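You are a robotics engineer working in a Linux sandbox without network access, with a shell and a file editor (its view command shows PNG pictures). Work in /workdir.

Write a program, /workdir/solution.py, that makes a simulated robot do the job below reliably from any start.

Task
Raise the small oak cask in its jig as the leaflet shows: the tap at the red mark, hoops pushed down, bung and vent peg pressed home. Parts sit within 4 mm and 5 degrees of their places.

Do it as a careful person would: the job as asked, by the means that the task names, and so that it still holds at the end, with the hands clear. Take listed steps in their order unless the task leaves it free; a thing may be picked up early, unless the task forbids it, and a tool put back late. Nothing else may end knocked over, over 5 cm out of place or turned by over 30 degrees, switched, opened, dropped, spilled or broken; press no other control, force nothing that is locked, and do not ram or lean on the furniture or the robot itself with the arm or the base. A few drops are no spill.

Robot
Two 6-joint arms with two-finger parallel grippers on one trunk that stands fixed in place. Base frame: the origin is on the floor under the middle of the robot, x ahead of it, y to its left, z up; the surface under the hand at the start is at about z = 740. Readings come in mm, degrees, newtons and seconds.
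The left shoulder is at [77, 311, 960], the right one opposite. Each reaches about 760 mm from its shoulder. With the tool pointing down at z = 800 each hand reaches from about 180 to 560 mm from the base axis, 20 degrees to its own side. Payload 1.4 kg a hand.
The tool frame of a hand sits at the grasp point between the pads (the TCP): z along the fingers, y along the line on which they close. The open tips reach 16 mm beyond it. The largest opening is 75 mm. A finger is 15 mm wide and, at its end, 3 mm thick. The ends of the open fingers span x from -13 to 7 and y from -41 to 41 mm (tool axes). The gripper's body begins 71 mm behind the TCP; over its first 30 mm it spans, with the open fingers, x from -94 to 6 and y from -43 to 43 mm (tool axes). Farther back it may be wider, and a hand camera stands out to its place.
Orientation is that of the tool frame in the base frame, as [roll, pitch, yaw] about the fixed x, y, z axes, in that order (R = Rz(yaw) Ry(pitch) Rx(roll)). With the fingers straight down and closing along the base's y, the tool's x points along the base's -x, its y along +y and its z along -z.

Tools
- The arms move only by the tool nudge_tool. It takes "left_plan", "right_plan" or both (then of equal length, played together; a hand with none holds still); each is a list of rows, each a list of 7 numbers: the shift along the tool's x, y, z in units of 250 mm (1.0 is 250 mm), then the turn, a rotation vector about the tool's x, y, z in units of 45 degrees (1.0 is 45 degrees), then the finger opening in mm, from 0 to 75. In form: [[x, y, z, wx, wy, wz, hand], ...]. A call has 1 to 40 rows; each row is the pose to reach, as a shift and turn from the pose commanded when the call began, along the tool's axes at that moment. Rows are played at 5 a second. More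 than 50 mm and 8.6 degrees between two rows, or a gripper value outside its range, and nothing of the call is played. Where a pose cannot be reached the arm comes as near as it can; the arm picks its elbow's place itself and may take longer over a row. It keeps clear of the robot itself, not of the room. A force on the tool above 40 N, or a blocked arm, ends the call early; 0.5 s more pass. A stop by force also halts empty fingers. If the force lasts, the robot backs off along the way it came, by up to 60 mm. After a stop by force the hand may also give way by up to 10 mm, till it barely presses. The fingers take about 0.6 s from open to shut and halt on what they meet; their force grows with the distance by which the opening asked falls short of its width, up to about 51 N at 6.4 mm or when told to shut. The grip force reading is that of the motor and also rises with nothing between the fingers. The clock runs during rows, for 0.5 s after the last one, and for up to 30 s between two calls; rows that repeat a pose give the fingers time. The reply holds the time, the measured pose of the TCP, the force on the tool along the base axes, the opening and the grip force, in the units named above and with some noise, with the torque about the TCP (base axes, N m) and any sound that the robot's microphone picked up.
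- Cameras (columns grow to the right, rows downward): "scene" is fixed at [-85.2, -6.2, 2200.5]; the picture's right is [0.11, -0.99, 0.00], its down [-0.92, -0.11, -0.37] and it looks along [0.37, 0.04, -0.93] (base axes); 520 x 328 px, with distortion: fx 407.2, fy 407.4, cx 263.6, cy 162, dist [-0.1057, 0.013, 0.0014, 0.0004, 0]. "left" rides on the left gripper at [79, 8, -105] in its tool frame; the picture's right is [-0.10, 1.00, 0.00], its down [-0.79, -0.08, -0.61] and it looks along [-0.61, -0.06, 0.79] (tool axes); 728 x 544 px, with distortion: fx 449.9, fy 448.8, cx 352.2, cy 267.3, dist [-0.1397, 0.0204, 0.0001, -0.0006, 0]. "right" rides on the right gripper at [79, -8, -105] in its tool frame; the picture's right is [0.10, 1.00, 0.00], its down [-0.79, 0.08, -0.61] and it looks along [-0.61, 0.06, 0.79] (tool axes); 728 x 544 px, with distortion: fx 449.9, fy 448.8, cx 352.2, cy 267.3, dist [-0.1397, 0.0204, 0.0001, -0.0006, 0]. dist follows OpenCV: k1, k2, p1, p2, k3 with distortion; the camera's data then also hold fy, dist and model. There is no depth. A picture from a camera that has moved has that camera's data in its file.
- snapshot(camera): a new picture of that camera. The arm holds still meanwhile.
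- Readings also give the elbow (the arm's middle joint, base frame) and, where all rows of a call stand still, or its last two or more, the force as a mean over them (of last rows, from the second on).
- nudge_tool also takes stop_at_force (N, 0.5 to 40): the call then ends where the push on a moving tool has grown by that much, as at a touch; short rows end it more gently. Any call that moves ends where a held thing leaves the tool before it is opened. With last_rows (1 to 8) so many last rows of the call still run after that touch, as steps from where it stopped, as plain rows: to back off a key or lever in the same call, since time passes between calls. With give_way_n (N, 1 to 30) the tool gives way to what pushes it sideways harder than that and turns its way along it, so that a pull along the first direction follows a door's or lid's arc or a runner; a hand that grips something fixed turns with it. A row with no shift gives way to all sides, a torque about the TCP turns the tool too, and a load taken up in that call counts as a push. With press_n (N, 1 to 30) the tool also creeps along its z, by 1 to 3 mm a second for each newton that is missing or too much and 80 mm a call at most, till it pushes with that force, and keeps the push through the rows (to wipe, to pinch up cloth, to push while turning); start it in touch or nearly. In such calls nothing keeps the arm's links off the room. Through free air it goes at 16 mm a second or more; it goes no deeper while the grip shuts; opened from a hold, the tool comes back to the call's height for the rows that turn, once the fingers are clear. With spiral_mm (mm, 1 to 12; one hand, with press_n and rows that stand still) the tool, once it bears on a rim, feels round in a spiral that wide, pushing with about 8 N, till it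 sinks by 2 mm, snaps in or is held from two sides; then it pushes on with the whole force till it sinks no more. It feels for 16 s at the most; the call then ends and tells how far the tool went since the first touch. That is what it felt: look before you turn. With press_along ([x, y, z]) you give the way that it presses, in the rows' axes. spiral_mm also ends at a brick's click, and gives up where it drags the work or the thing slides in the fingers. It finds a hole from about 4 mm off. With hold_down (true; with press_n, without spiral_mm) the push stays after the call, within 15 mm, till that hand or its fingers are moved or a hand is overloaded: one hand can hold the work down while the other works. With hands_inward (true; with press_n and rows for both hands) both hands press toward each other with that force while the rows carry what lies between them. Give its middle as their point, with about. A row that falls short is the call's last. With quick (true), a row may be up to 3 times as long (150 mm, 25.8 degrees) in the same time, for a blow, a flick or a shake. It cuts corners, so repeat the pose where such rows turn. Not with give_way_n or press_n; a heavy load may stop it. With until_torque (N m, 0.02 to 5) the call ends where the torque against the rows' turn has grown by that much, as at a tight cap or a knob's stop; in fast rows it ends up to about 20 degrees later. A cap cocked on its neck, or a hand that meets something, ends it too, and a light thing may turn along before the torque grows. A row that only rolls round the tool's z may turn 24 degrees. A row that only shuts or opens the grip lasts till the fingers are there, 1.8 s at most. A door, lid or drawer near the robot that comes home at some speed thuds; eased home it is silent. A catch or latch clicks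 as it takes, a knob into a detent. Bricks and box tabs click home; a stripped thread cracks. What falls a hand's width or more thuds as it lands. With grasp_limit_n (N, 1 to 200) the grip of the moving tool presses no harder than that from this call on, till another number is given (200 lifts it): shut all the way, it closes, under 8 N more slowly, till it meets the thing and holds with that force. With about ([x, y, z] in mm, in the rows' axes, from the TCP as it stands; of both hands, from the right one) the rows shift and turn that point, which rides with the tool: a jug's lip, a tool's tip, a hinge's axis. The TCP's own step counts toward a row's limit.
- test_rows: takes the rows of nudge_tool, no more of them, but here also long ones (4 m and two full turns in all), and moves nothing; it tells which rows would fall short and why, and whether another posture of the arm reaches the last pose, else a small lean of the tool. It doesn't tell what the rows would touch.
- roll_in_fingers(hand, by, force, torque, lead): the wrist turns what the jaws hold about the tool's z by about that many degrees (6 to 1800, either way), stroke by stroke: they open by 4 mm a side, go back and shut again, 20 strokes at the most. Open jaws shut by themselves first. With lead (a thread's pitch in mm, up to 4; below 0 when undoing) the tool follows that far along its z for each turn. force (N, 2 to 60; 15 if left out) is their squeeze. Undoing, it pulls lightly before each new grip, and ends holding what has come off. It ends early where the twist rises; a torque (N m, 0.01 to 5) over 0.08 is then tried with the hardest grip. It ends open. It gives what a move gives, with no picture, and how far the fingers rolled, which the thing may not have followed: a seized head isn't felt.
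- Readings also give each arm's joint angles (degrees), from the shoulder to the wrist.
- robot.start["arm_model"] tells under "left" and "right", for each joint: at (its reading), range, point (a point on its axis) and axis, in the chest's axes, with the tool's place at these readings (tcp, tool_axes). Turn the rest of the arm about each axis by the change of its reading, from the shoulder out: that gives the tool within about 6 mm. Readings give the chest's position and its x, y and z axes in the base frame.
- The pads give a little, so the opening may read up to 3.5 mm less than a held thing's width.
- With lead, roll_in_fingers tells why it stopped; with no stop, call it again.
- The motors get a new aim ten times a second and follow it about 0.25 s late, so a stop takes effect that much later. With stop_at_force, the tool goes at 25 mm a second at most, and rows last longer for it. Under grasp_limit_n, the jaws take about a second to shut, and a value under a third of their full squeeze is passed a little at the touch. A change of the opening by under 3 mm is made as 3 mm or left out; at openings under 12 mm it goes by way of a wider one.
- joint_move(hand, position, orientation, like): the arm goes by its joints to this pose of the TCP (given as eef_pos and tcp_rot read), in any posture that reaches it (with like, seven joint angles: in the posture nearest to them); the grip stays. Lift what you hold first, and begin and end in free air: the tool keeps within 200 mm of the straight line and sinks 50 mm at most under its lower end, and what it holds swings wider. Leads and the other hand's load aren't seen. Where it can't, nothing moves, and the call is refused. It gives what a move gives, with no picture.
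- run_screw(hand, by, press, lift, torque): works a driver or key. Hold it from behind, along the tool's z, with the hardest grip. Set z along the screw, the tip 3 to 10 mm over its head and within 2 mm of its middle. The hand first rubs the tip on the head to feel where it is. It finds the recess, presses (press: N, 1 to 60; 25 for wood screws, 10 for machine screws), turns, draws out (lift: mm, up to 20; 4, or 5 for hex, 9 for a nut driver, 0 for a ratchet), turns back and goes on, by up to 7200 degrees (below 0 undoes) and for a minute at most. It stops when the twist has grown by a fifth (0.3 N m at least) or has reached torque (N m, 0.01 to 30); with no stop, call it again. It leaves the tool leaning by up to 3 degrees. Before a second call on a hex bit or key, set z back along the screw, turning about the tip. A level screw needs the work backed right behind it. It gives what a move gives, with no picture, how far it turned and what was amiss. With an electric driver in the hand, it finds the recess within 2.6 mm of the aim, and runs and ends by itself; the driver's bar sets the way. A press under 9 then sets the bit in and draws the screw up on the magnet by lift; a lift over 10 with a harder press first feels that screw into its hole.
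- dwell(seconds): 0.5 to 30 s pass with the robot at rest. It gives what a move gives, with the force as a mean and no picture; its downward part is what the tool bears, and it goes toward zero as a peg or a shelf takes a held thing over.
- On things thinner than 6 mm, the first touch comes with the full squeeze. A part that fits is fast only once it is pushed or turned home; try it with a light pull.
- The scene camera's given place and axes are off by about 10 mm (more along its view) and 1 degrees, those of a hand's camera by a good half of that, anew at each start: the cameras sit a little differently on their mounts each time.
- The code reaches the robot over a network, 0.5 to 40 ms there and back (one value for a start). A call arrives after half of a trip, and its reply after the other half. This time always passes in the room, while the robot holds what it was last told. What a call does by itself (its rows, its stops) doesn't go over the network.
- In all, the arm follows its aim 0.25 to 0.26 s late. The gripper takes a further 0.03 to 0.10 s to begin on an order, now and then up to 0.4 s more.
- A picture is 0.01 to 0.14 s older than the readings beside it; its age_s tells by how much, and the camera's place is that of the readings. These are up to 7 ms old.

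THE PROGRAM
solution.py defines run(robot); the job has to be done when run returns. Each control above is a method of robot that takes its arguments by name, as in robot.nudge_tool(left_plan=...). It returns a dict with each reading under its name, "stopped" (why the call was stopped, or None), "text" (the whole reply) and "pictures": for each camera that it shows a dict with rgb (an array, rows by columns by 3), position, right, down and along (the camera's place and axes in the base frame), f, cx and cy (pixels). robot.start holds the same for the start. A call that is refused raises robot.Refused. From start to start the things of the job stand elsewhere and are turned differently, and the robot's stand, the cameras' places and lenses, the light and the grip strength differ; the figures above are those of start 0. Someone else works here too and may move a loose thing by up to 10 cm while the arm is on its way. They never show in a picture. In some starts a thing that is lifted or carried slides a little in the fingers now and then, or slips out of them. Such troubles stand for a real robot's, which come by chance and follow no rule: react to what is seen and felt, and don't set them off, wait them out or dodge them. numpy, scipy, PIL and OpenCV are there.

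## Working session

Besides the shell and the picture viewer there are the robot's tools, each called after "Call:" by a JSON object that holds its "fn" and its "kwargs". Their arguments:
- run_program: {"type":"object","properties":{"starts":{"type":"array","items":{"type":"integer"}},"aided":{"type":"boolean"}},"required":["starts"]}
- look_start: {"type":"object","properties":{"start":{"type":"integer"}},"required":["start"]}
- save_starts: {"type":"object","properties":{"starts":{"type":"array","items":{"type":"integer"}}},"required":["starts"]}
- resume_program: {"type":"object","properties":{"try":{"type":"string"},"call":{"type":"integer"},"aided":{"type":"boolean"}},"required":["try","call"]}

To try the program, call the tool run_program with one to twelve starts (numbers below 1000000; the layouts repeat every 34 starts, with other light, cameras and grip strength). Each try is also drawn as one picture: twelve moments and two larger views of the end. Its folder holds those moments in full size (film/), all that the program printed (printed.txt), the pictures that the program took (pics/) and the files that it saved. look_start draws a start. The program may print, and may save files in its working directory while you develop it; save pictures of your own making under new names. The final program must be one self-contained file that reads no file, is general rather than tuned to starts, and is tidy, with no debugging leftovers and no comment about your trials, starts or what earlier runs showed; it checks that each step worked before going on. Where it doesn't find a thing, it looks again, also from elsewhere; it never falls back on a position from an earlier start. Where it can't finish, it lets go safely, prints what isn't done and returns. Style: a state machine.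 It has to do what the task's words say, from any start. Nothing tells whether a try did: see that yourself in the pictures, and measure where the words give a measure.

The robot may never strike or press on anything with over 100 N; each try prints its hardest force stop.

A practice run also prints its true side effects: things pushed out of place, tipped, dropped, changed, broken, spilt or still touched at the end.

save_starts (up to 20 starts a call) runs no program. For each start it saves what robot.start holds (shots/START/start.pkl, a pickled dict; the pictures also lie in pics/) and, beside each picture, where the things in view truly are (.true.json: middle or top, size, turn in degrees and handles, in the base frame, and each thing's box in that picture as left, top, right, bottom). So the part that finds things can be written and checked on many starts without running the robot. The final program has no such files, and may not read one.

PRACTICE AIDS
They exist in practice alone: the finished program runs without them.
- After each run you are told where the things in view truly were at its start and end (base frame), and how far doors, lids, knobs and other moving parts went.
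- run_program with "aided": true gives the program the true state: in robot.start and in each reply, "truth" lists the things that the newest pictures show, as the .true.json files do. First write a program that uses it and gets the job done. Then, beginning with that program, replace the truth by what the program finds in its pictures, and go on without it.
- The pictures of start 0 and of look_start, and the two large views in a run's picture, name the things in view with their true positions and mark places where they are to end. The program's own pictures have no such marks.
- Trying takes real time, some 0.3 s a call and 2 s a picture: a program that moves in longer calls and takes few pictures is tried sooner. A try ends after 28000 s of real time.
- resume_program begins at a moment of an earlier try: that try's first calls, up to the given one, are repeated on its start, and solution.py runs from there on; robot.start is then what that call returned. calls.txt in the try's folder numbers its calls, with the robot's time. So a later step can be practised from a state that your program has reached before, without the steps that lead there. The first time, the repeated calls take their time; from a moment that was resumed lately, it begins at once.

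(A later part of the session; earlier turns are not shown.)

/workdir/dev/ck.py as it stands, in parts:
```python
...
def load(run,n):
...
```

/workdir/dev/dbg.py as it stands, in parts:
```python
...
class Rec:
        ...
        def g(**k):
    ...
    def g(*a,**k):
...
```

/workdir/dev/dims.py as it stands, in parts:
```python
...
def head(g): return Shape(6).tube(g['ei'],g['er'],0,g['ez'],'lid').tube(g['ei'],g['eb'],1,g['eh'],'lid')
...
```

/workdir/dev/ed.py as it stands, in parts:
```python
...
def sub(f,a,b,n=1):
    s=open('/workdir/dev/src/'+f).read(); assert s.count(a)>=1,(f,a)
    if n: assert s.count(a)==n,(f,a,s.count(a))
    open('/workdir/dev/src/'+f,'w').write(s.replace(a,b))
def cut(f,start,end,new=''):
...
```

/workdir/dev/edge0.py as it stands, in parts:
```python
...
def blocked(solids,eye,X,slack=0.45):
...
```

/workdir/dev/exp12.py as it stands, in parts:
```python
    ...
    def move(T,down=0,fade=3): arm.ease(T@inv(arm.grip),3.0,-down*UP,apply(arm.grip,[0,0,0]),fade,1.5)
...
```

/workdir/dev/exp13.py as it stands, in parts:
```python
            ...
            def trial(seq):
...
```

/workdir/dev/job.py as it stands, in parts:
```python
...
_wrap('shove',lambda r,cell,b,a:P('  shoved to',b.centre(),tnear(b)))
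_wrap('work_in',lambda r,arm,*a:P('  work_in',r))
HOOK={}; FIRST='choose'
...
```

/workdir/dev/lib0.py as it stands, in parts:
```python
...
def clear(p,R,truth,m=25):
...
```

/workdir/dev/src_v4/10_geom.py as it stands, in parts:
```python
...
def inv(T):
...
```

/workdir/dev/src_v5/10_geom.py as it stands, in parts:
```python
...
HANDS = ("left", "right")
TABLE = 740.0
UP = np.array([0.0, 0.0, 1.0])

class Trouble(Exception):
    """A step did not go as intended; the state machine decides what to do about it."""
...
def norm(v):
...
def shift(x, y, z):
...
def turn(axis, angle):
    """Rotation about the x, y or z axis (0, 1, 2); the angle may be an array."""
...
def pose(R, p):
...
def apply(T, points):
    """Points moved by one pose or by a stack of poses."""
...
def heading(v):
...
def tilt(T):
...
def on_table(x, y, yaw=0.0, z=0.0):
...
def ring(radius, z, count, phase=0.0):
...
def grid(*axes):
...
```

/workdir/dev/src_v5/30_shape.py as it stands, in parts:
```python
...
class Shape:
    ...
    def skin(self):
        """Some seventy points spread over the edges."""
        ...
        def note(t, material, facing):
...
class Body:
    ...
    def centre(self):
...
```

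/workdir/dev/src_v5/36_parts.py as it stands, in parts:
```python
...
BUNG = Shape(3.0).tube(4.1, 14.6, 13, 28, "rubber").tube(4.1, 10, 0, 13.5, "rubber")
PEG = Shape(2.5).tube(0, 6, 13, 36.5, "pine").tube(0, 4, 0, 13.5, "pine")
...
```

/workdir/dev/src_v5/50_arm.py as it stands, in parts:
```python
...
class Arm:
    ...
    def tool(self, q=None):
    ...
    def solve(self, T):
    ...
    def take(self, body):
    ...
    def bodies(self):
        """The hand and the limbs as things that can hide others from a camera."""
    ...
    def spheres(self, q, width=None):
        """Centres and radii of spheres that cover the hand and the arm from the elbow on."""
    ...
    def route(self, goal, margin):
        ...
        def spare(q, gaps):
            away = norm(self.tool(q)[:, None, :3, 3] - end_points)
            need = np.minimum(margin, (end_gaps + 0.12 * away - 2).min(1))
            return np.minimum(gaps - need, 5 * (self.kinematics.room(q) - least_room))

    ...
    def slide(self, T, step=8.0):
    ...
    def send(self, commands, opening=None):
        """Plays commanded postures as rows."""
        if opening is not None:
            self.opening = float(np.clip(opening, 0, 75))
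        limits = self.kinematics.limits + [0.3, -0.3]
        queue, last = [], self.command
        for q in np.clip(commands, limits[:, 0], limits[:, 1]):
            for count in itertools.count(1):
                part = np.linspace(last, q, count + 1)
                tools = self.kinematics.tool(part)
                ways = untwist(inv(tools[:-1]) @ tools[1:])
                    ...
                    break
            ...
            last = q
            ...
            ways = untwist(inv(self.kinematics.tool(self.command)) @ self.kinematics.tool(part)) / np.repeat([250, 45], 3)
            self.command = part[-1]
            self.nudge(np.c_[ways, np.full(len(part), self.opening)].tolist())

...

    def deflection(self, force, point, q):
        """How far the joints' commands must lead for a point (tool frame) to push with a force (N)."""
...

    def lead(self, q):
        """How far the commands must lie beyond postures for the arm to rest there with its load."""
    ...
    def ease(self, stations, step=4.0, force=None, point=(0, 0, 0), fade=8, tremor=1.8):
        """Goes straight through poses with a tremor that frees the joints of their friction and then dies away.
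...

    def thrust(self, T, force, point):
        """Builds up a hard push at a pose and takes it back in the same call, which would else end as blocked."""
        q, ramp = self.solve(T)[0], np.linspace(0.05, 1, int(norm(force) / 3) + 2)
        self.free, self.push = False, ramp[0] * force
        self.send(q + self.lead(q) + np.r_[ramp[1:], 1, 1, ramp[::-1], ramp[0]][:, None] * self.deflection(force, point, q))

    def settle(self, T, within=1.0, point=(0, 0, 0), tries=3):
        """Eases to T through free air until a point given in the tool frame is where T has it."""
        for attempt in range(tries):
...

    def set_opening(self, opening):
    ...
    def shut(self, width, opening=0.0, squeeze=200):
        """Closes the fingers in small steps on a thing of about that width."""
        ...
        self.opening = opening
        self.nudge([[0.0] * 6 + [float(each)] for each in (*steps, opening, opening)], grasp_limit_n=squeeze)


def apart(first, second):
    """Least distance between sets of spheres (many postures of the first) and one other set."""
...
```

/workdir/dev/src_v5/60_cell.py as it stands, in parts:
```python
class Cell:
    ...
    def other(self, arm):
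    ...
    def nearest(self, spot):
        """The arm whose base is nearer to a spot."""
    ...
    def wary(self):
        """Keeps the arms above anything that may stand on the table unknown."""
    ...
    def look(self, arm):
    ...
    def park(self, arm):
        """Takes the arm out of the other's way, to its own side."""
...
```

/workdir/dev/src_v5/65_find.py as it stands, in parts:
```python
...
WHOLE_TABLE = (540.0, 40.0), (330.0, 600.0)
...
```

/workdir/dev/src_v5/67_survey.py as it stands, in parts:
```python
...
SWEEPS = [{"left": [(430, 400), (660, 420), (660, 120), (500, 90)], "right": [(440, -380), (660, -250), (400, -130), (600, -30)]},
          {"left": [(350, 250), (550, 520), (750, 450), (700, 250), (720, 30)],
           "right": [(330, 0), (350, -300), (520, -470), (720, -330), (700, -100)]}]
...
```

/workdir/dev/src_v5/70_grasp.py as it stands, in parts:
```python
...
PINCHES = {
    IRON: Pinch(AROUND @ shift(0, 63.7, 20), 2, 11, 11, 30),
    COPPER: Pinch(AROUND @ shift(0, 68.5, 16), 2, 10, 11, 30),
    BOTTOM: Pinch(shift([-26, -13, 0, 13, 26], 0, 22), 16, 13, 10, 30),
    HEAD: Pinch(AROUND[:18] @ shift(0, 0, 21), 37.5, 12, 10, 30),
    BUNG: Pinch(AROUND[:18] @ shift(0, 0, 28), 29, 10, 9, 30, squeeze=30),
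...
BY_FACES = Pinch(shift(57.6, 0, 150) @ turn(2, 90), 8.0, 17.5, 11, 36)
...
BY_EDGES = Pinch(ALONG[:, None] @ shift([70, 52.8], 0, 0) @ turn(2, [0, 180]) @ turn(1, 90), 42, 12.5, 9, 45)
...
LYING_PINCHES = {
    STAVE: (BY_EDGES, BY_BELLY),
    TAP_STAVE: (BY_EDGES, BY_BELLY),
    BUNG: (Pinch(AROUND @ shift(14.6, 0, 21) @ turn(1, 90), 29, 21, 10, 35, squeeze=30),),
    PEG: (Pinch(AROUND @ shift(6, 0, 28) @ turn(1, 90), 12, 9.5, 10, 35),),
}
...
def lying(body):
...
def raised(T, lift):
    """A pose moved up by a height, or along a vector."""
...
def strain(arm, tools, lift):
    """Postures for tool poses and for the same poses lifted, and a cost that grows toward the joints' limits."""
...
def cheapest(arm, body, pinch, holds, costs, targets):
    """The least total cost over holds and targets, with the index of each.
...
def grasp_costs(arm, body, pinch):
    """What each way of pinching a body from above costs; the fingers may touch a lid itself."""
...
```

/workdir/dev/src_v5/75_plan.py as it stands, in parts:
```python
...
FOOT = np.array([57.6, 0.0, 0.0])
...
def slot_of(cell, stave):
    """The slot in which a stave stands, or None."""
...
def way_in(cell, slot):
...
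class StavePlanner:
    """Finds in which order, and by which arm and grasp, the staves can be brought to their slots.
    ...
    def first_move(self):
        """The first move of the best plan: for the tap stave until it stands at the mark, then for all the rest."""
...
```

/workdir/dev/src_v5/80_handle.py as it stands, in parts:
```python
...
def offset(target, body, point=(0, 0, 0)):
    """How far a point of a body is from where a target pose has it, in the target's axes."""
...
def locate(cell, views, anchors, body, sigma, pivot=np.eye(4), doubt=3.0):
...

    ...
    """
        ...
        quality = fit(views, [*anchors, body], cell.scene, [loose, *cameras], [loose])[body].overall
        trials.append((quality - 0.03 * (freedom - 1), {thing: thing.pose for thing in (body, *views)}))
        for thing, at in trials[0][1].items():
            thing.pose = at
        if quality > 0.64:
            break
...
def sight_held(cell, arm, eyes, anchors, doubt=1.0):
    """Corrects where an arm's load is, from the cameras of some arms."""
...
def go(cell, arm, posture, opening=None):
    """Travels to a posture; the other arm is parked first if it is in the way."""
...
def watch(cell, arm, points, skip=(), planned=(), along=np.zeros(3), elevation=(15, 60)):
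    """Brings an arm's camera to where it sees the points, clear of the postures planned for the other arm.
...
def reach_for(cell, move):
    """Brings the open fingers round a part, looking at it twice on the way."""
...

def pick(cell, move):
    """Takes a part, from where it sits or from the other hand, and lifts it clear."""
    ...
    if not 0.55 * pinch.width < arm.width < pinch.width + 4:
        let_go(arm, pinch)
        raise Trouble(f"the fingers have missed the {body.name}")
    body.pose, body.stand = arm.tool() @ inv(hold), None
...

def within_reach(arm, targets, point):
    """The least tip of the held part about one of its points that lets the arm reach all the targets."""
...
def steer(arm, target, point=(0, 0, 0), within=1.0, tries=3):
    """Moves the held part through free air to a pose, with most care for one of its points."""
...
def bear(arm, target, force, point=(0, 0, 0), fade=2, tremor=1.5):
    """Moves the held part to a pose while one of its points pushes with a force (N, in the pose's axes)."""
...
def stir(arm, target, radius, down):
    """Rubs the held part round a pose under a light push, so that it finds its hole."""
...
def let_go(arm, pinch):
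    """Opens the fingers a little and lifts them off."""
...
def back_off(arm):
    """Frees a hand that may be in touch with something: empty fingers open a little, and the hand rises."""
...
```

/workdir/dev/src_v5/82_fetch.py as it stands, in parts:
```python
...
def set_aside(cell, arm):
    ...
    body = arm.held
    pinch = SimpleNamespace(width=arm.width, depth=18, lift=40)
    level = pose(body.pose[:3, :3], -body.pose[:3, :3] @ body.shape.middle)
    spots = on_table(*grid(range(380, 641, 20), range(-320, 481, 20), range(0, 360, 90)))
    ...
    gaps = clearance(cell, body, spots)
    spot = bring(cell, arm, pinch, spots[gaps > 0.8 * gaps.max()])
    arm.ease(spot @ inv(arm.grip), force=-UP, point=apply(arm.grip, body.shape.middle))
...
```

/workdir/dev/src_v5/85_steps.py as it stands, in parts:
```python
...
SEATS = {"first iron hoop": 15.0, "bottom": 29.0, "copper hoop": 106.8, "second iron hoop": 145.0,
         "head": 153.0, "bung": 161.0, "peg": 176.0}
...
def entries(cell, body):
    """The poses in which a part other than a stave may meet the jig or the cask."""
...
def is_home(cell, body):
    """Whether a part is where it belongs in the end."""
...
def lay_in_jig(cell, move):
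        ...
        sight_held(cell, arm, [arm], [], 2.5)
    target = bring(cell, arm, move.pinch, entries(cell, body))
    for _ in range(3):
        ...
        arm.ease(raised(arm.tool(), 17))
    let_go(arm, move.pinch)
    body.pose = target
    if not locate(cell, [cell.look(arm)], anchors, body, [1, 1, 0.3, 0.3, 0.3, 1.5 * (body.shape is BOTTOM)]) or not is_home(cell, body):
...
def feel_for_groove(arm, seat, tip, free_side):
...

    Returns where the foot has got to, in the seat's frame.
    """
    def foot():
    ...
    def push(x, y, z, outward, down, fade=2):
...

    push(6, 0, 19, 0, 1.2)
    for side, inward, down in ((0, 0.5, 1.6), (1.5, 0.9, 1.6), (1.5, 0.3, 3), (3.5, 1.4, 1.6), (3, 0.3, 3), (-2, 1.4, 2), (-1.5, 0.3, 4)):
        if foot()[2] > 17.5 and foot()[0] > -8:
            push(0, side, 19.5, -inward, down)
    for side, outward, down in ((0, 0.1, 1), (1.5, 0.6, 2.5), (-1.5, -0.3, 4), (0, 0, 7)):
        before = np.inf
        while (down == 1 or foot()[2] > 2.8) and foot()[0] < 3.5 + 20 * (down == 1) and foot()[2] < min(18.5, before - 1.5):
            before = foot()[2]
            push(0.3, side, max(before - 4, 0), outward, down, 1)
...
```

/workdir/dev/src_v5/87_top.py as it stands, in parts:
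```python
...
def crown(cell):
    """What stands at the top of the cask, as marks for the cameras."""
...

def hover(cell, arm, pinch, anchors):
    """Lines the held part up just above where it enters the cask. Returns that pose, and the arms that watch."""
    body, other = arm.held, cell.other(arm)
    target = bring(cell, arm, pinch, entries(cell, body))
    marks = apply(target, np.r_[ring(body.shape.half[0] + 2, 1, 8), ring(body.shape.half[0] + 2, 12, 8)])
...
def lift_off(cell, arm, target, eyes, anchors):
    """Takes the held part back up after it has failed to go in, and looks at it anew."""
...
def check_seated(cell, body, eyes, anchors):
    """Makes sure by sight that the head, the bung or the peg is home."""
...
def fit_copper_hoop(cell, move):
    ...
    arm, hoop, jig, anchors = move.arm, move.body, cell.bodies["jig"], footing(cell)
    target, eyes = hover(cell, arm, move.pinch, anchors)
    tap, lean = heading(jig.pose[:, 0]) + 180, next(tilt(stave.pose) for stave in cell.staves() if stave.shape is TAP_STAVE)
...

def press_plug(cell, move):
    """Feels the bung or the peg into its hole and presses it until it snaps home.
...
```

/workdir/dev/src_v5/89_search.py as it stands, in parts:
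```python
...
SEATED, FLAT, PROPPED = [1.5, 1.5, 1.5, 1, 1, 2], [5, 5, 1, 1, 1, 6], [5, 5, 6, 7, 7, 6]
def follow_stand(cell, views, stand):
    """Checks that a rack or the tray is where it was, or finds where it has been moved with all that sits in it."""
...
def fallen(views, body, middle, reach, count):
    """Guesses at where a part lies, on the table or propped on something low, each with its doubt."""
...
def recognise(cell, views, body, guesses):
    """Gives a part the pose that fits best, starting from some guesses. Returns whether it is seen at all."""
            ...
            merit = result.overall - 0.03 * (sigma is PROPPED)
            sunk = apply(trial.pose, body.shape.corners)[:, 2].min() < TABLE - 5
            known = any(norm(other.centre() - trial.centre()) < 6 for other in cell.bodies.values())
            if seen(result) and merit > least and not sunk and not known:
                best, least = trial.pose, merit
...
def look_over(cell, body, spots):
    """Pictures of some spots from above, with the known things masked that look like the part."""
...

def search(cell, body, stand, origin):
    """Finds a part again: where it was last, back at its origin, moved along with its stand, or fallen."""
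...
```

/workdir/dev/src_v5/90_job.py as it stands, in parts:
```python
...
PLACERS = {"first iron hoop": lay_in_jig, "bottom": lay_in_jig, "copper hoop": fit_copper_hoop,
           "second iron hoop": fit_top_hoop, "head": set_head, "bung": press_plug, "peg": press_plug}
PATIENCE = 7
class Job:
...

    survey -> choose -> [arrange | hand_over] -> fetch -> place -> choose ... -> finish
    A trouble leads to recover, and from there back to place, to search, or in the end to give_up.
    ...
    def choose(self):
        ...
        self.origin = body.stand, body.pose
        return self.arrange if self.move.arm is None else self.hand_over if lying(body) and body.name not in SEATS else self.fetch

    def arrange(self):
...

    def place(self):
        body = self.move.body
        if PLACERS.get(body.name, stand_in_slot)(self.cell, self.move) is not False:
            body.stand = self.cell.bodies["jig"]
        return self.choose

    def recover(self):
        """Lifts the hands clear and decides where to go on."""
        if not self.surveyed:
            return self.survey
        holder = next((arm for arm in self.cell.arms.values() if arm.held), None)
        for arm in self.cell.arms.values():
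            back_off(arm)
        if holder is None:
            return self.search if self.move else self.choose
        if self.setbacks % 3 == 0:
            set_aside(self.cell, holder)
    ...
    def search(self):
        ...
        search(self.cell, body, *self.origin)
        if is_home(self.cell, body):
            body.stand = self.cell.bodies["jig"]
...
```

```bash
cd /workdir/dev; cat > /tmp/e.py <<'E'
import sys; sys.path.insert(0,'/workdir/dev')
from ed import *
sub('50_arm.py',"(end_gaps + 0.12 * away - 2).min(1))","(end_gaps + max(margin / 90, 0.12) * away - 2).min(1))")
cut('50_arm.py',"            self.command = part[-1]\n","    def deflection",'''            self.nudge(np.c_[ways, np.full(len(part), self.opening)].tolist(), part[-1])

    def nudge(self, rows, end, **options):
        """Plays rows that end at a commanded posture, and raises what went wrong in them."""
        reply = self.cell.note(self.cell.robot.nudge_tool(**{self.hand + "_plan": rows}, **options))
        self.command, stopped = end, reply["stopped"]
        if stopped:
            self.command, self.in_step = self.q.copy(), False
        elif "out of reach" in reply["text"]:
            self.in_step, resting = False, self.q + self.lead(self.q)
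            if self.free and norm((resting - end) * self.LEVER) > 18:
                self.command, stopped = resting, "kept from its pose"
        if self.held and (self.width < 0.8 or "left the tool" in (stopped or "")):
            body, self.held = self.held, None
            raise Trouble(f"the {body.name} has slipped out of the fingers")
        if stopped and not (options and "left the tool" in stopped):
            raise Trouble(f"the {self.hand} arm was {stopped}")

''')
sub('50_arm.py',"for each in (*steps, opening, opening)], grasp_limit_n=squeeze)","for each in (*steps, opening, opening)], self.command, grasp_limit_n=squeeze)")
cut('50_arm.py',"    def thrust(self","    def settle",'''    def thrust(self, T, force, point):
        """Builds up a hard push at a pose and takes it back in the same call. The robot may end it early as blocked."""
        q, ramp = self.solve(T)[0], np.linspace(0.05, 1, 8)
        self.free, self.push = False, ramp[0] * force
        with suppress(Trouble):
            self.send(q + self.lead(q) + np.r_[ramp[1:], 1, 1, ramp[::-1], ramp[0]][:, None] * self.deflection(force, point, q))

''')
sub('80_handle.py',"quality - 0.03 * (freedom - 1)","quality - 0.035 * (freedom - 1)")
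sub('80_handle.py',"if quality > 0.64:","if quality > 0.8:")
cut('80_handle.py',"def pick(cell","def within_reach",'''def grasp(cell, move):
    """Closes the fingers on a part and makes sure that they have it."""
    arm, body, pinch, hold = move.arm, move.body, move.pinch, move.hold
    reach_for(cell, move)
    arm.shut(pinch.width, squeeze=pinch.squeeze)
    if pinch is BY_FACES and not 6 < arm.width < 9.2:
        hold = raised(hold, 3.5 * np.sign(arm.width - 8))
        arm.set_opening(pinch.opening)
        arm.settle(body.pose @ hold, 1.5, (0, 0, 12), 2)
        arm.shut(pinch.width)
    if not 0.55 * pinch.width - 0.3 < arm.width < pinch.width + 4:
        let_go(arm, pinch)
        raise Trouble(f"the fingers have missed the {body.name}")
    body.pose, body.stand = arm.tool() @ inv(hold), None
    arm.take(body)


def pick(cell, move):
    """Takes a part, from where it sits or from the other hand, and lifts it clear."""
    arm, giver, body = move.arm, cell.other(move.arm), move.body
    slot = slot_of(cell, body)
    away = move.pinch.lift * UP if slot is None else body.pose[:3, :3] @ way_in(cell, slot)
    grasp(cell, move)
    if giver.held is body:
        giver.take(None)
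        giver.set_opening(65)
        giver.slide(giver.tool() @ shift(0, 0, -35))
    arm.ease(raised(arm.tool(), 24), fade=0)
    arm.slide(raised(arm.tool(), away - 24 * UP))


def bring(cell, move, targets):
    """Carries the held part to above the best of its targets, and returns that one."""
    arm, pinch = move.arm, move.pinch
    for hold in (inv(arm.grip), move.hold):
        index = cheapest(arm, arm.held, pinch, hold[None], np.zeros(1), targets)[2]
        if index is not None:
            go(cell, arm, arm.calibration.solve(raised(targets[index], pinch.lift) @ hold)[0])
            return targets[index]
    raise Trouble(f"the {arm.held.name} cannot be set down as it is held")


''')
sub('82_fetch.py',"    pinch = SimpleNamespace(width=arm.width, depth=18, lift=40)\n","    move = SimpleNamespace(arm=arm, hold=inv(arm.grip), pinch=SimpleNamespace(width=arm.width, depth=18, lift=40))\n")
sub('82_fetch.py',"bring(cell, arm, pinch, spots[","bring(cell, move, spots[")
sub('82_fetch.py',"    let_go(arm, pinch)\n","    let_go(arm, move.pinch)\n")
sub('85_steps.py',"bring(cell, arm, move.pinch, entries(cell, body))","bring(cell, move, entries(cell, body))")
sub('85_steps.py','''    Returns where the foot has got to, in the seat's frame.
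''','''    The touch on the hoop tells the foot's height better than sight does. Returns where the foot has got to.
''')
sub('85_steps.py','''    push(6, 0, 19, 0, 1.2)
''','''    push(6, 0, 19, 0, 1.2)
    touch = foot()[2]
    if abs(touch - 20.7) > 2 and touch > 11:
        push(6, 0, touch - 3, 0, 1.2)
        if foot()[2] > touch - 1.5:
            arm.held.pose = raised(arm.held.pose, 20.5 - foot()[2])
            arm.take(arm.held)
''')
sub('87_top.py',"def hover(cell, arm, pinch, anchors):","def hover(cell, move, anchors):")
sub('87_top.py',"    body, other = arm.held, cell.other(arm)\n    target = bring(cell, arm, pinch, entries(cell, body))","    arm, body, other = move.arm, move.body, cell.other(move.arm)\n    target = bring(cell, move, entries(cell, body))")
sub('87_top.py',"hover(cell, arm, move.pinch, anchors)","hover(cell, move, anchors)",4)
cut('87_top.py',"def press_plug",None,'''def in_hole(cell, body):
    """Whether a body is the bung or the peg and stands in its hole, pressed home or not."""
    if body.shape not in (BUNG, PEG):
        return False
    error = offset(cell.bodies["jig"].pose @ shift(0, 0, SEATS[body.name]), body)
    return norm(error[:2]) < 6 and -6 < error[2] < 11 and tilt(body.pose) < 15


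def insert_plug(cell, move):
    """Feels the bung or the peg into its hole. One that was picked up lying is let go, to be taken anew from above."""
    arm, plug, anchors = move.arm, move.body, crown(cell)
    target, eyes = hover(cell, move, anchors)
    for _ in range(4):
        steer(arm, raised(target, 5))
        sight_held(cell, arm, eyes, anchors, 0.5)
        steer(arm, raised(target, 4))
        bear(arm, raised(target, -2), -0.8 * UP)
        for radius in (2.5, 5):
            if offset(target, plug)[2] > -2.5:
                stir(arm, raised(target, -2), radius, 0.8)
        bear(arm, raised(target, -3), -4 * UP)
        if offset(target, plug)[2] < -4:
            break
        lift_off(cell, arm, target, eyes, anchors)
    else:
        raise Trouble(f"the {plug.name} has not found its hole")
    if move.pinch is not PINCHES[plug.shape]:
        let_go(arm, move.pinch)


def press_home(cell, move):
    """Presses the held bung or peg ever harder, until it is heard to snap in; failing that, looks at how deep it sits."""
    arm, plug = move.arm, move.body
    seat = cell.bodies["jig"].pose @ shift(0, 0, SEATS[plug.name])
    seat = seat @ turn(2, heading((inv(seat) @ plug.pose)[:, 0]))
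    arm.shut(move.pinch.width)
    cell.snapped = False
    for force in (15, 24, 31, 37):
        if arm.held and not cell.snapped:
            arm.thrust(raised(seat, 2) @ inv(arm.grip), -force * UP, arm.grip[:3, 3])
    if arm.held and arm.in_step:
        bear(arm, seat, -0.5 * UP, fade=4)
    let_go(arm, move.pinch)
    plug.pose = seat
    if not cell.snapped:
        check_seated(cell, plug, [arm], crown(cell))
''')
sub('90_job.py','"bung": press_plug, "peg": press_plug}','"bung": insert_plug, "peg": insert_plug}')
sub('90_job.py',"-> fetch -> place -> choose","-> fetch -> place -> [press] -> choose")
sub('90_job.py','''        return self.arrange if self.move.arm is None else self.hand_over if lying(body) and body.name not in SEATS else self.fetch
''','''        if self.move.arm is None:
            return self.arrange
        if in_hole(cell, body):
            return self.press
        return self.hand_over if lying(body) and body.name not in SEATS else self.fetch
''')
cut('90_job.py',"    def place(self)","    def recover",'''    def place(self):
        body = self.move.body
        PLACERS.get(body.name, stand_in_slot)(self.cell, self.move)
        if body.shape in (BUNG, PEG):
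            return self.press if self.move.arm.held else self.choose
        body.stand = self.cell.bodies["jig"]
        return self.choose

    def press(self):
        if not self.move.arm.held:
            grasp(self.cell, self.move)
        press_home(self.cell, self.move)
        self.move.body.stand = self.cell.bodies["jig"]
        return self.choose

''')
cut('90_job.py',"    def recover","        if holder is None",'''    def recover(self):
        """Lifts the hands clear and decides where to go on. A plug in its hole stays there, as it would lift the head."""
        if not self.surveyed:
            return self.survey
        for arm in self.cell.arms.values():
            if arm.held and in_hole(self.cell, arm.held):
                let_go(arm, self.move.pinch)
            back_off(arm)
        holder = next((arm for arm in self.cell.arms.values() if arm.held), None)
''')
sub('90_job.py',"        if is_home(self.cell, body):","        if is_home(self.cell, body) and not in_hole(self.cell, body):")
E
python /tmp/e.py; grep -n "def let_go" -A9 src/80_handle.py; sed -i "s/^_wrap('work_in'/_sh0=Arm.shut\ndef _s(s,*a,**k): _sh0(s,*a,**k); P('  shut',s.width)\nArm.shut=_s\n_th=Arm.thrust\ndef _t(s,T,f,p): _th(s,T,f,p); P('  thrust',f[2],s.held and _rel(s.held),s.cell.snapped,s.force)\nArm.thrust=_t\n_wrap('work_in'/" job.py; python build.py dbg.py job.py
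```

```text
195:def let_go(arm, pinch):
196-    """Opens the fingers a little and lifts them off."""
197-    arm.take(None)
198-    arm.ease(arm.tool(), fade=4, tremor=1.2)
199-    arm.set_opening(pinch.width + RELEASE)
200-    arm.ease(raised(arm.tool(), pinch.depth + 4), fade=0, tremor=1.5)
201-    arm.slide(raised(arm.tool(), pinch.lift - pinch.depth - 4))
202-
203-
204-def back_off(arm):
2774 lines
```

```bash
cd /workdir/dev; cat > /tmp/e.py <<'E'
import sys; sys.path.insert(0,'/workdir/dev')
from ed import *
sub('87_top.py','''    if arm.held and arm.in_step:
        bear(arm, seat, -0.5 * UP, fade=4)
''','')
sub('89_search.py','''            sunk = apply(trial.pose, body.shape.corners)[:, 2].min() < TABLE - 5
''','''            astray = apply(trial.pose, body.shape.corners)[:, 2].min() < TABLE - 5 or trial.centre()[0] < TABLE_EDGE
''')
sub('89_search.py',"and not sunk and not known","and not astray and not known")
sub('10_geom.py',"TABLE = 740.0\n","TABLE, TABLE_EDGE = 740.0, 175.0\n")
cut('89_search.py',"def search(cell",None,'''def look_closely(cell, body):
    """Pictures of a part from two sides."""
    arm, views = cell.nearest(body.centre()), []
    for along in 3 * ring(1, 0, 4, heading(body.centre() - arm.kinematics.base) + 45)[:2]:
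        if watch(cell, arm, apply(body.pose, body.shape.skin()[:16]), [body], along=along, elevation=(35, 65)):
            views.append(cell.look(arm))
    return views


def search(cell, body, stand, origin):
    """Finds a part again: where it was last, back at its origin, moved along with its stand, or fallen."""
    last, middle, views = body.pose, body.centre(), []
    rounds = [(middle + ring(80, 0, 3), (middle, (200, 200))), (middle + ring(220, 0, 6, 30), (middle, (380, 380))),
              ([np.array(spot) for sweep in SWEEPS for spots in sweep.values() for spot in spots], WHOLE_TABLE)]
    for spots, region in rounds:
        body.pose, body.stand = origin, stand
        for arm in sorted(cell.arms.values(), key=lambda arm: -arm.tool()[2, 3]):
            cell.park(arm)
        with cell.wary():
            views += look_over(cell, body, spots)
        if stand not in (None, cell.bodies["jig"]):
            follow_stand(cell, views, stand)
        origin = body.pose
        guesses = [(origin, SEATED), (origin, PROPPED), (last, SEATED), (last, PROPPED)] + fallen(views, body, *region, 2)
        if recognise(cell, views, body, guesses):
            if norm(body.centre() - apply(origin, body.shape.middle)) < 6 and tilt(inv(origin) @ body.pose) < 6:
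                return
            body.stand = None
            views += look_closely(cell, body)
            if recognise(cell, views, body, [(body.pose, SEATED)] + fallen(views, body, body.centre(), (30, 30), 1)):
                return
    body.pose, body.stand = origin, None
    raise Trouble(f"the {body.name} cannot be found")
''')
E
python /tmp/e.py; python build.py dbg.py job.py
```

```text
2779 lines
```

Call:
{"fn": "run_program", "kwargs": {"starts": [0,5], "aided": true}}

```text
start 0: the program ran to its end; ended at 1464 s after 626 calls; force stops 0; side effects: none; picture: runs/046_start0/film.png
truly, at the start (base frame, mm): tap stave middle [304.0, -11.0, 821.0], turned -73.0 degrees; oak stave middle [332.0, -57.0, 821.0], turned -73.0 degrees; oak stave middle [347.0, -106.0, 821.0], turned -73.0 degrees; oak stave middle [361.0, -156.0, 821.0], turned -73.0 degrees; oak stave middle [376.0, -206.0, 821.0], turned -73.0 degrees; oak stave middle [452.0, 502.0, 821.0], turned -110.0 degrees; oak stave middle [434.0, 454.0, 821.0], turned -110.0 degrees; oak stave middle [417.0, 404.0, 821.0], turned -110.0 degrees; oak stave middle [398.0, 356.0, 821.0], turned -110.0 degrees; oak stave middle [379.0, 307.0, 821.0], turned -110.0 degrees; iron hoop middle [601.0, 271.0, 750.0], turned -75.0 degrees; iron hoop middle [625.0, 475.0, 750.0], turned -108.0 degrees; copper hoop middle [702.0, -276.0, 748.0], turned -114.0 degrees; cask bottom middle [641.0, 84.0, 751.0], turned -83.0 degrees; cask head middle [581.0, -72.0, 750.0], turned -94.0 degrees; rubber bung middle [505.0, -397.0, 761.0], turned -121.0 degrees
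truly, at the end (base frame, mm): tap stave middle [414.0, 89.0, 830.0], turned -90.0 degrees; oak stave middle [332.0, -57.0, 821.0], turned -74.0 degrees; oak stave middle [344.0, -107.0, 821.0], turned -74.0 degrees; oak stave middle [513.0, 31.0, 830.0], turned 20.0 degrees; oak stave middle [542.0, 56.0, 830.0], turned 57.0 degrees; oak stave middle [470.0, 151.0, 830.0], turned -162.0 degrees; oak stave middle [540.0, 128.0, 830.0], turned 128.0 degrees; oak stave middle [510.0, 152.0, 830.0], turned 163.0 degrees; oak stave middle [361.0, 638.0, 748.0], turned -122.0 degrees; oak stave middle [554.0, 92.0, 830.0], turned 92.0 degrees; iron hoop middle [491.0, 90.0, 765.0], turned -101.0 degrees; iron hoop middle [625.0, 475.0, 750.0], turned -108.0 degrees; copper hoop middle [702.0, -276.0, 748.0], turned -114.0 degrees; cask bottom middle [490.0, 90.0, 780.0], turned -90.0 degrees; cask head middle [581.0, -72.0, 750.0], turned -94.0 degrees; rubber bung middle [505.0, -397.0, 761.0], turned -121.0 degrees
Giving up: the second rack stave 3 cannot be brought within reach. Not in place: first rack stave 1, first rack stave 2, second rack stave 3, copper hoop, second iron hoop, head, bung, peg.
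END left 8 clock 1464.2

start 5: the program ran to its end; ended at 1762 s after 764 calls; force stops 1, the hardest at 40 N; side effects: none; picture: runs/046_start5/film.png
truly, at the start (base frame, mm): tap stave middle [394.0, -88.0, 821.0], turned -104.0 degrees; oak stave middle [395.0, -142.0, 821.0], turned -104.0 degrees; oak stave middle [382.0, -192.0, 821.0], turned -104.0 degrees; oak stave middle [369.0, -243.0, 821.0], turned -104.0 degrees; oak stave middle [356.0, -293.0, 821.0], turned -104.0 degrees; oak stave middle [461.0, 501.0, 821.0], turned -115.0 degrees; oak stave middle [439.0, 453.0, 821.0], turned -115.0 degrees; oak stave middle [418.0, 406.0, 821.0], turned -115.0 degrees; oak stave middle [395.0, 359.0, 821.0], turned -115.0 degrees; oak stave middle [372.0, 312.0, 821.0], turned -115.0 degrees; iron hoop middle [634.0, 276.0, 750.0], turned -106.0 degrees; iron hoop middle [646.0, 491.0, 750.0], turned -82.0 degrees; copper hoop middle [649.0, -265.0, 748.0], turned -98.0 degrees; cask bottom middle [655.0, 110.0, 751.0], turned -91.0 degrees; cask head middle [567.0, -63.0, 750.0], turned -120.0 degrees; rubber bung middle [383.0, -389.0, 761.0], turned -125.0 degrees
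truly, at the end (base frame, mm): tap stave middle [415.0, 84.0, 830.0], turned -86.0 degrees; oak stave middle [400.0, -139.0, 821.0], turned -108.0 degrees; oak stave middle [505.0, 29.0, 830.0], turned 14.0 degrees; oak stave middle [437.0, 123.0, 830.0], turned -123.0 degrees; oak stave middle [541.0, 55.0, 830.0], turned 55.0 degrees; oak stave middle [363.0, 667.0, 748.0], turned 139.0 degrees; oak stave middle [467.0, 147.0, 830.0], turned -159.0 degrees; oak stave middle [505.0, 150.0, 830.0], turned 164.0 degrees; oak stave middle [553.0, 91.0, 830.0], turned 90.0 degrees; oak stave middle [539.0, 128.0, 830.0], turned 128.0 degrees; iron hoop middle [490.0, 90.0, 765.0], turned -131.0 degrees; iron hoop middle [646.0, 491.0, 750.0], turned -82.0 degrees; copper hoop middle [649.0, -265.0, 748.0], turned -98.0 degrees; cask bottom middle [490.0, 90.0, 780.0], turned -90.0 degrees; cask head middle [567.0, -63.0, 750.0], turned -120.0 degrees; rubber bung middle [383.0, -389.0, 761.0], turned -125.0 degrees
Giving up: the second rack stave 0 cannot be brought within reach. Not in place: first rack stave 1, second rack stave 0, copper hoop, second iron hoop, head, bung, peg.
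END left 7 clock 1762.0
```

```bash
cd /workdir; cat > dev/st.sh <<'E'
#!/bin/bash
# st.sh run : troubles and states other than the plain ones
for r in "$@"; do echo == $r; grep -E "STATE|TROUBLE|END|thrust|REPLY|recognise|stand |shoved|pushed" /workdir/runs/$r/log.txt | grep -v -E "STATE (fetch|recover|survey|finish|press)" | sed -E 's/^\[([0-9]+) [0-9]+s [0-9]+s\] +/\1 /; s/(first|second) rack stave [0-9]/st/g; s/ +/ /g; s/\[ /[/g; s/ \]/]/g; s/array//g' | cut -c1-170; done
E
chmod +x dev/st.sh; dev/st.sh 046_start0 046_start5
```

```text
== 046_start0
88 STATE arrange
218 REPLY nudge_tool stopped in row 5 (left hand): the held thing left the tool; the commanded pose is now the measured one []
218 TROUBLE place 1 Trouble('the st has slipped out of the fingers')
220 STATE search
233 stand second rack [420.5 403.3] -110.56
233 recognise True 3 36 [337.4 396.1 749.9] tilt 85.25 z [0.9 -0.4 0.1] x [0.1 0. -1.] ('oak stave', ([-9., -1., 7.]), -117.0, 103)
239 recognise True 5 17 [333. 397.1 758.5] tilt 102.49 z [-0.9 0.5 -0.2] x [0.2 -0. -1.] ('oak stave', ([-5., -2., -1.]), -117.0, 103)
424 STATE hand_over
424 STATE arrange
433 shoved to [360.4 472.3 758.5] ('oak stave', ([-18., -13., -3.]), -100.0, 101)
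433 STATE search
446 recognise True 3 36 [346.3 461.9 756.1] tilt 101.61 z [-1. 0.2 -0.2] x [0.2 -0. -1.] ('oak stave', ([-4., -3., -1.]), -100.0, 101)
452 recognise True 5 17 [347.4 462. 756.7] tilt 101.21 z [-1. 0.2 -0.2] x [0.2 -0.1 -1.] ('oak stave', ([-5., -3., -2.]), -100.0, 101)
453 STATE hand_over
453 STATE arrange
463 shoved to [320. 537.2 756.7] ('oak stave', ([-6., -30., -9.]), -72.0, 91)
463 STATE search
476 recognise True 3 36 [317.4 509.4 749.5] tilt 88.72 z [1. 0.3 0.] x [0. 0. -1.] ('oak stave', ([-3., -2., -2.]), -72.0, 91)
482 recognise True 5 17 [317.9 509.8 750.9] tilt 88.66 z [1. 0.3 0.] x [0. 0. -1.] ('oak stave', ([-4., -3., -3.]), -72.0, 91)
483 STATE hand_over
483 STATE arrange
491 shoved to [317.9 554.8 750.9] ('oak stave', ([-1., -20., -3.]), -78.0, 91)
491 STATE search
504 recognise True 3 36 [320.5 539.6 750.6] tilt 88.43 z [1. 0.2 0.] x [0. 0. -1.] ('oak stave', ([-4., -5., -3.]), -78.0, 91)
510 recognise True 5 17 [321.2 538.3 750.] tilt 88.62 z [1. 0.2 0.] x [0. 0. -1.] ('oak stave', ([-4., -3., -2.]), -78.0, 91)
511 STATE hand_over
511 STATE arrange
519 shoved to [329. 582.6 750.] ('oak stave', ([-7., -24., -2.]), -88.0, 91)
519 STATE search
532 recognise True 3 36 [325.9 563.8 750.5] tilt 87.35 z [1. 0. 0.] x [0. 0. -1.] ('oak stave', ([-4., -5., -2.]), -88.0, 91)
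538 recognise True 5 17 [324.7 562.6 749.9] tilt 90.50 z [-1. -0. -0.] x [0. 0. -1.] ('oak stave', ([-3., -4., -2.]), -88.0, 91)
539 STATE hand_over
539 STATE arrange
547 shoved to [347.2 601.6 749.9] ('oak stave', ([-15., -33., -2.]), -103.0, 91)
547 STATE search
560 recognise True 3 36 [335.5 572.3 751.6] tilt 88.80 z [-1. 0.2 0.] x [-0. 0. -1.] ('oak stave', ([-4., -3., -4.]), -103.0, 91)
566 recognise True 5 17 [335.8 573.4 751.5] tilt 89.92 z [-1. 0.2 0.] x [0. 0. -1.] ('oak stave', ([-4., -4., -4.]), -103.0, 91)
567 STATE hand_over
567 STATE arrange
576 shoved to [343.6 617.7 751.5] ('oak stave', ([2., -10., -4.]), -117.0, 91)
576 STATE search
589 recognise True 3 36 [350. 612.3 751.5] tilt 89.97 z [-0.9 0.5 0.] x [0. 0. -1.] ('oak stave', ([-4., -4., -3.]), -117.0, 91)
595 recognise True 5 17 [349.9 613. 751.9] tilt 90.04 z [-0.9 0.5 -0.] x [0. 0. -1.] ('oak stave', ([-4., -5., -4.]), -117.0, 91)
596 STATE hand_over
596 STATE arrange
604 shoved to [365.3 655.3 751.9] ('oak stave', ([-4., -17., -4.]), -122.0, 91)
604 STATE search
617 recognise True 3 36 [365.6 647.6 751.] tilt 90.08 z [-0.8 0.5 -0.] x [0. 0. -1.] ('oak stave', ([-5., -10., -3.]), -122.0, 91)
623 recognise True 5 17 [365.5 644.2 751.7] tilt 89.45 z [-0.9 0.5 0.] x [0. 0. -1.] ('oak stave', ([-4., -6., -4.]), -122.0, 91)
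624 STATE hand_over
624 STATE arrange
624 TROUBLE arrange 9 Trouble('the st cannot be brought within reach')
624 STATE give_up
626 END ['st', 'st', 'st', 'copper hoop', 'second iron hoop', 'head', 'bung', 'peg']
== 046_start5
88 STATE arrange
199 TROUBLE place 1 Trouble('the left arm cannot follow a straight way')
429 REPLY nudge_tool stopped in row 4 (left hand): the held thing left the tool; the commanded pose is now the measured one []
429 TROUBLE place 1 Trouble('the st has slipped out of the fingers')
431 STATE search
444 stand second rack [405.9 403.9] -115.07
444 recognise True 3 36 [461.2 619.7 748.8] tilt 90.25 z [0.1 1. -0.] x [0. -0. -1.] ('oak stave', ([6., -4., -1.]), 173.0, 91)
450 recognise True 5 17 [458.2 620.1 751.7] tilt 89.90 z [0.1 1. 0.] x [0. 0. -1.] ('oak stave', ([9., -4., -4.]), 173.0, 91)
460 REPLY nudge_tool stopped in row 5 (left hand): the force on the tool passed its limit at 40 N (the readings are from after the stop); the commanded pose is now the me
460 TROUBLE fetch 2 Trouble('the left arm was stopped in row 5 (left hand): the force on the tool passed its limit at 40 N (the readings are from after the stop); the com
462 STATE search
475 stand second rack [402.9 406.] -114.26
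475 recognise True 3 36 [360.7 311. 820.9] tilt 1.59 z [-0. 0. 1.] x [-0.9 0.4 -0.] ('oak stave', ([10., 3., 0.]), -114.0, 1)
566 STATE hand_over
566 STATE arrange
574 shoved to [379.4 634. 751.7] ('oak stave', ([16., -9., -4.]), -178.0, 91)
574 STATE search
587 recognise True 3 36 [385.4 629.3 753.9] tilt 87.76 z [-0. 1. 0.] x [-0. 0. -1.] ('oak stave', ([10., -4., -6.]), -178.0, 91)
593 recognise True 5 17 [386.1 628.2 750.8] tilt 89.59 z [-0. 1. 0.] x [0. 0. -1.] ('oak stave', ([9., -3., -3.]), -178.0, 91)
594 STATE hand_over
594 STATE arrange
602 shoved to [363.6 667.2 750.8] ('oak stave', ([25., -30., -3.]), 165.0, 91)
602 STATE search
615 recognise True 3 36 [381.5 640.4 753.8] tilt 88.87 z [0.3 1. 0.] x [0. 0. -1.] ('oak stave', ([7., -3., -6.]), 165.0, 91)
621 recognise True 5 17 [380.7 640.9 754.2] tilt 89.09 z [0.3 1. 0.] x [0. 0. -1.] ('oak stave', ([8., -4., -6.]), 165.0, 91)
622 STATE hand_over
622 STATE arrange
630 shoved to [358.2 679.8 754.2] ('oak stave', ([27., -40., -6.]), 159.0, 91)
630 STATE search
643 recognise True 3 36 [379. 642.9 754.4] tilt 89.40 z [0.4 0.9 0.] x [0. 0. -1.] ('oak stave', ([6., -3., -6.]), 159.0, 91)
649 recognise True 5 17 [377.3 643.8 754.1] tilt 89.21 z [0.4 0.9 0.] x [0. 0. -1.] ('oak stave', ([8., -4., -6.]), 159.0, 91)
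650 STATE hand_over
650 STATE arrange
658 shoved to [354.8 682.8 754.1] ('oak stave', ([25., -39., -6.]), 145.0, 91)
658 STATE search
671 recognise True 3 36 [374.2 646.7 754.1] tilt 88.38 z [0.6 0.8 0.] x [0. 0. -1.] ('oak stave', ([6., -3., -6.]), 145.0, 91)
677 recognise True 5 17 [371.9 647.6 754.4] tilt 88.85 z [0.6 0.8 0.] x [0. 0. -1.] ('oak stave', ([8., -4., -6.]), 145.0, 91)
678 STATE hand_over
678 STATE arrange
686 shoved to [416.9 647.6 754.4] ('oak stave', ([-31., -5., -6.]), 152.0, 91)
686 STATE search
699 recognise True 3 36 [374.9 647.5 754.3] tilt 89.39 z [0.5 0.9 0.] x [0. 0. -1.] ('oak stave', ([11., -4., -6.]), 152.0, 91)
705 recognise True 5 17 [375.7 647.5 754.2] tilt 89.23 z [0.5 0.9 0.] x [-0. 0. -1.] ('oak stave', ([10., -4., -6.]), 152.0, 91)
706 STATE hand_over
706 STATE arrange
714 shoved to [353.2 686.4 754.2] ('oak stave', ([23., -33., -6.]), 143.0, 91)
714 STATE search
727 recognise True 3 36 [368.8 656.8 753.5] tilt 88.98 z [0.6 0.8 0.] x [0. 0. -1.] ('oak stave', ([7., -4., -5.]), 143.0, 91)
733 recognise True 5 17 [367.2 656.8 754.4] tilt 89.08 z [0.6 0.8 0.] x [-0. 0. -1.] ('oak stave', ([9., -4., -6.]), 143.0, 91)
734 STATE hand_over
734 STATE arrange
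742 shoved to [344.7 695.8 754.4] ('oak stave', ([18., -29., -6.]), 139.0, 91)
742 STATE search
755 recognise True 3 36 [355.8 670.4 754.7] tilt 89.00 z [0.7 0.8 0.] x [0. 0. -1.] ('oak stave', ([7., -3., -7.]), 139.0, 91)
761 recognise True 5 17 [353.9 671. 755.3] tilt 89.20 z [0.7 0.8 0.] x [-0. 0. -1.] ('oak stave', ([9., -4., -7.]), 139.0, 91)
762 STATE hand_over
762 STATE arrange
762 TROUBLE arrange 9 Trouble('the st cannot be brought within reach')
762 STATE give_up
764 END ['st', 'st', 'copper hoop', 'second iron hoop', 'head', 'bung', 'peg']
```

```bash
cd /workdir/dev; ls ../runs/046_start0/ckpt* | sed 's/.*_//; s/.pkl//' | tr '\n' ' '; cat > t28.py <<'E'
from ck import *
for run,n in (('046_start0',424),('046_start0',511),('046_start5',566)):
    job=load(run,n); cell=job.cell; t=time.time()
    m=StavePlanner(cell).first_move(); b=m.body
    print(run,n,b.name,b.centre(),b.pose[:3,2],'taker',m.arm.hand,'slot',m.slot,'lean',np.degrees(np.arccos(-m.grasp[2,2])).round(),'grasp x',m.grasp[:3,0],'t',round(time.time()-t,1))
    for giver in cell.arms.values():
        for pinch in LYING_PINCHES[b.shape]:
            c=grasp_costs(giver,b,pinch); print('  ',giver.hand,pinch.width,np.isfinite(c).sum(),c.min())
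    giver=cell.other(m.arm); pinch=BY_EDGES; c=grasp_costs(giver,b,pinch)
    places = on_table(*grid(range(300, 551, 50), range(-150, 151, 50), range(0, 360, 20), range(190, 400, 50))) @ shift(*-FOOT)
    for k in np.argsort(c)[:100:8]:
        if not np.isfinite(c[k]): break
        h=pinch.holds[k]; (g,f),(tk,s)=strain(giver,places@h,0),strain(m.arm,places@m.grasp,m.pinch.lift); cost=f+s
        ok=np.argsort(cost)[:min(40,np.isfinite(cost).sum())]
        ap=[apart(giver.spheres(g[:1,j],65),m.arm.spheres(tk[0,j],m.pinch.opening))[0] for j in ok]
        print('     k',k,round(c[k],1),'at',h[:3,3].round(),'z',h[:3,2].round(1),'x',h[:3,0].round(1),np.isfinite(f).sum(),np.isfinite(s).sum(),np.isfinite(cost).sum(),'apart',np.round(max(ap,default=-99)))
E
python t28.py
```

```text
0062 0088 0103 0133 0170 0207 0240 0278 0309 0342 0379 0424 0453 0483 0511 0539 0567 0596 0624 046_start0 424 second rack stave 3 [333.01 397.14 758.5 ] [-0.86  0.45 -0.22] taker right slot 2 lean 15.0 grasp x [0.   0.97 0.26] t 1.0
   left 42 56 0.42615607425543867
   left 16 0 inf
   right 42 0 inf
   right 16 0 inf
     k 194 0.4 at [50.  0. 79.] z [ 1. -0. -0.] x [ 0. -0.  1.] 0 0 0 apart -99
     k 41 0.5 at [49.  0. 48.] z [ 1.  -0.   0.1] x [-0.1  0.   1. ] 0 0 0 apart -99
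     k 196 0.5 at [49.  0. 80.] z [ 1.  -0.  -0.2] x [ 0.2 -0.   1. ] 82 0 0 apart -99
     k 115 0.6 at [49.  0. 61.] z [ 1.  -0.   0.3] x [-0.3  0.   1. ] 0 0 0 apart -99
     k 38 0.8 at [49.  0. 46.] z [ 0.9 -0.   0.3] x [-0.3  0.   0.9] 0 0 0 apart -99
     k 48 1.3 at [48.  0. 54.] z [ 0.9 -0.  -0.5] x [ 0.5 -0.   0.9] 199 0 0 apart -99
     k 210 1.6 at [49.  0. 84.] z [ 1.  -0.  -0.3] x [-0.3  0.  -1. ] 1219 0 0 apart -99
046_start0 511 second rack stave 3 [321.23 538.28 750.02] [0.98 0.19 0.02] taker right slot 2 lean 15.0 grasp x [0.   0.97 0.26] t 1.0
   left 42 53 0.6594718380409772
   left 16 0 inf
   right 42 0 inf
   right 16 0 inf
     k 290 0.7 at [49.  0. 95.] z [ 1.  -0.   0.1] x [ 0.1  0.  -1. ] 1282 0 0 apart -99
     k 212 0.7 at [49.  0. 82.] z [ 1.  -0.  -0.1] x [-0.1  0.  -1. ] 1303 0 0 apart -99
     k 292 0.8 at [48.  0. 94.] z [ 1.  -0.   0.3] x [ 0.3  0.  -1. ] 938 0 0 apart -99
     k 293 0.9 at [48.  0. 93.] z [ 0.9 -0.   0.3] x [ 0.3  0.  -0.9] 727 0 0 apart -99
     k 294 1.1 at [48.  0. 92.] z [ 0.9 -0.   0.4] x [ 0.4  0.  -0.9] 528 0 0 apart -99
     k 295 1.3 at [48.  0. 91.] z [ 0.9 -0.   0.5] x [ 0.5  0.  -0.9] 351 0 0 apart -99
     k 221 1.9 at [49.  0. 73.] z [ 0.8 -0.   0.6] x [ 0.6  0.  -0.8] 42 0 0 apart -99
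046_start5 566 second rack stave 0 [458.17 620.13 751.67] [0.13 0.99 0.  ] taker right slot 2 lean 15.0 grasp x [0.   0.97 0.26] t 0.8
   left 42 24 0.993505328694959
   left 16 0 inf
   right 42 0 inf
   right 16 0 inf
     k 64 1.0 at [48.  0. 49.] z [ 1.  -0.   0.3] x [ 0.3  0.  -1. ] 678 0 0 apart -99
     k 216 1.2 at [48.  0. 79.] z [ 1.  -0.   0.3] x [ 0.3  0.  -1. ] 830 0 0 apart -99
     k 219 1.4 at [48.  0. 76.] z [ 0.9 -0.   0.5] x [ 0.5  0.  -0.9] 243 0 0 apart -99
```

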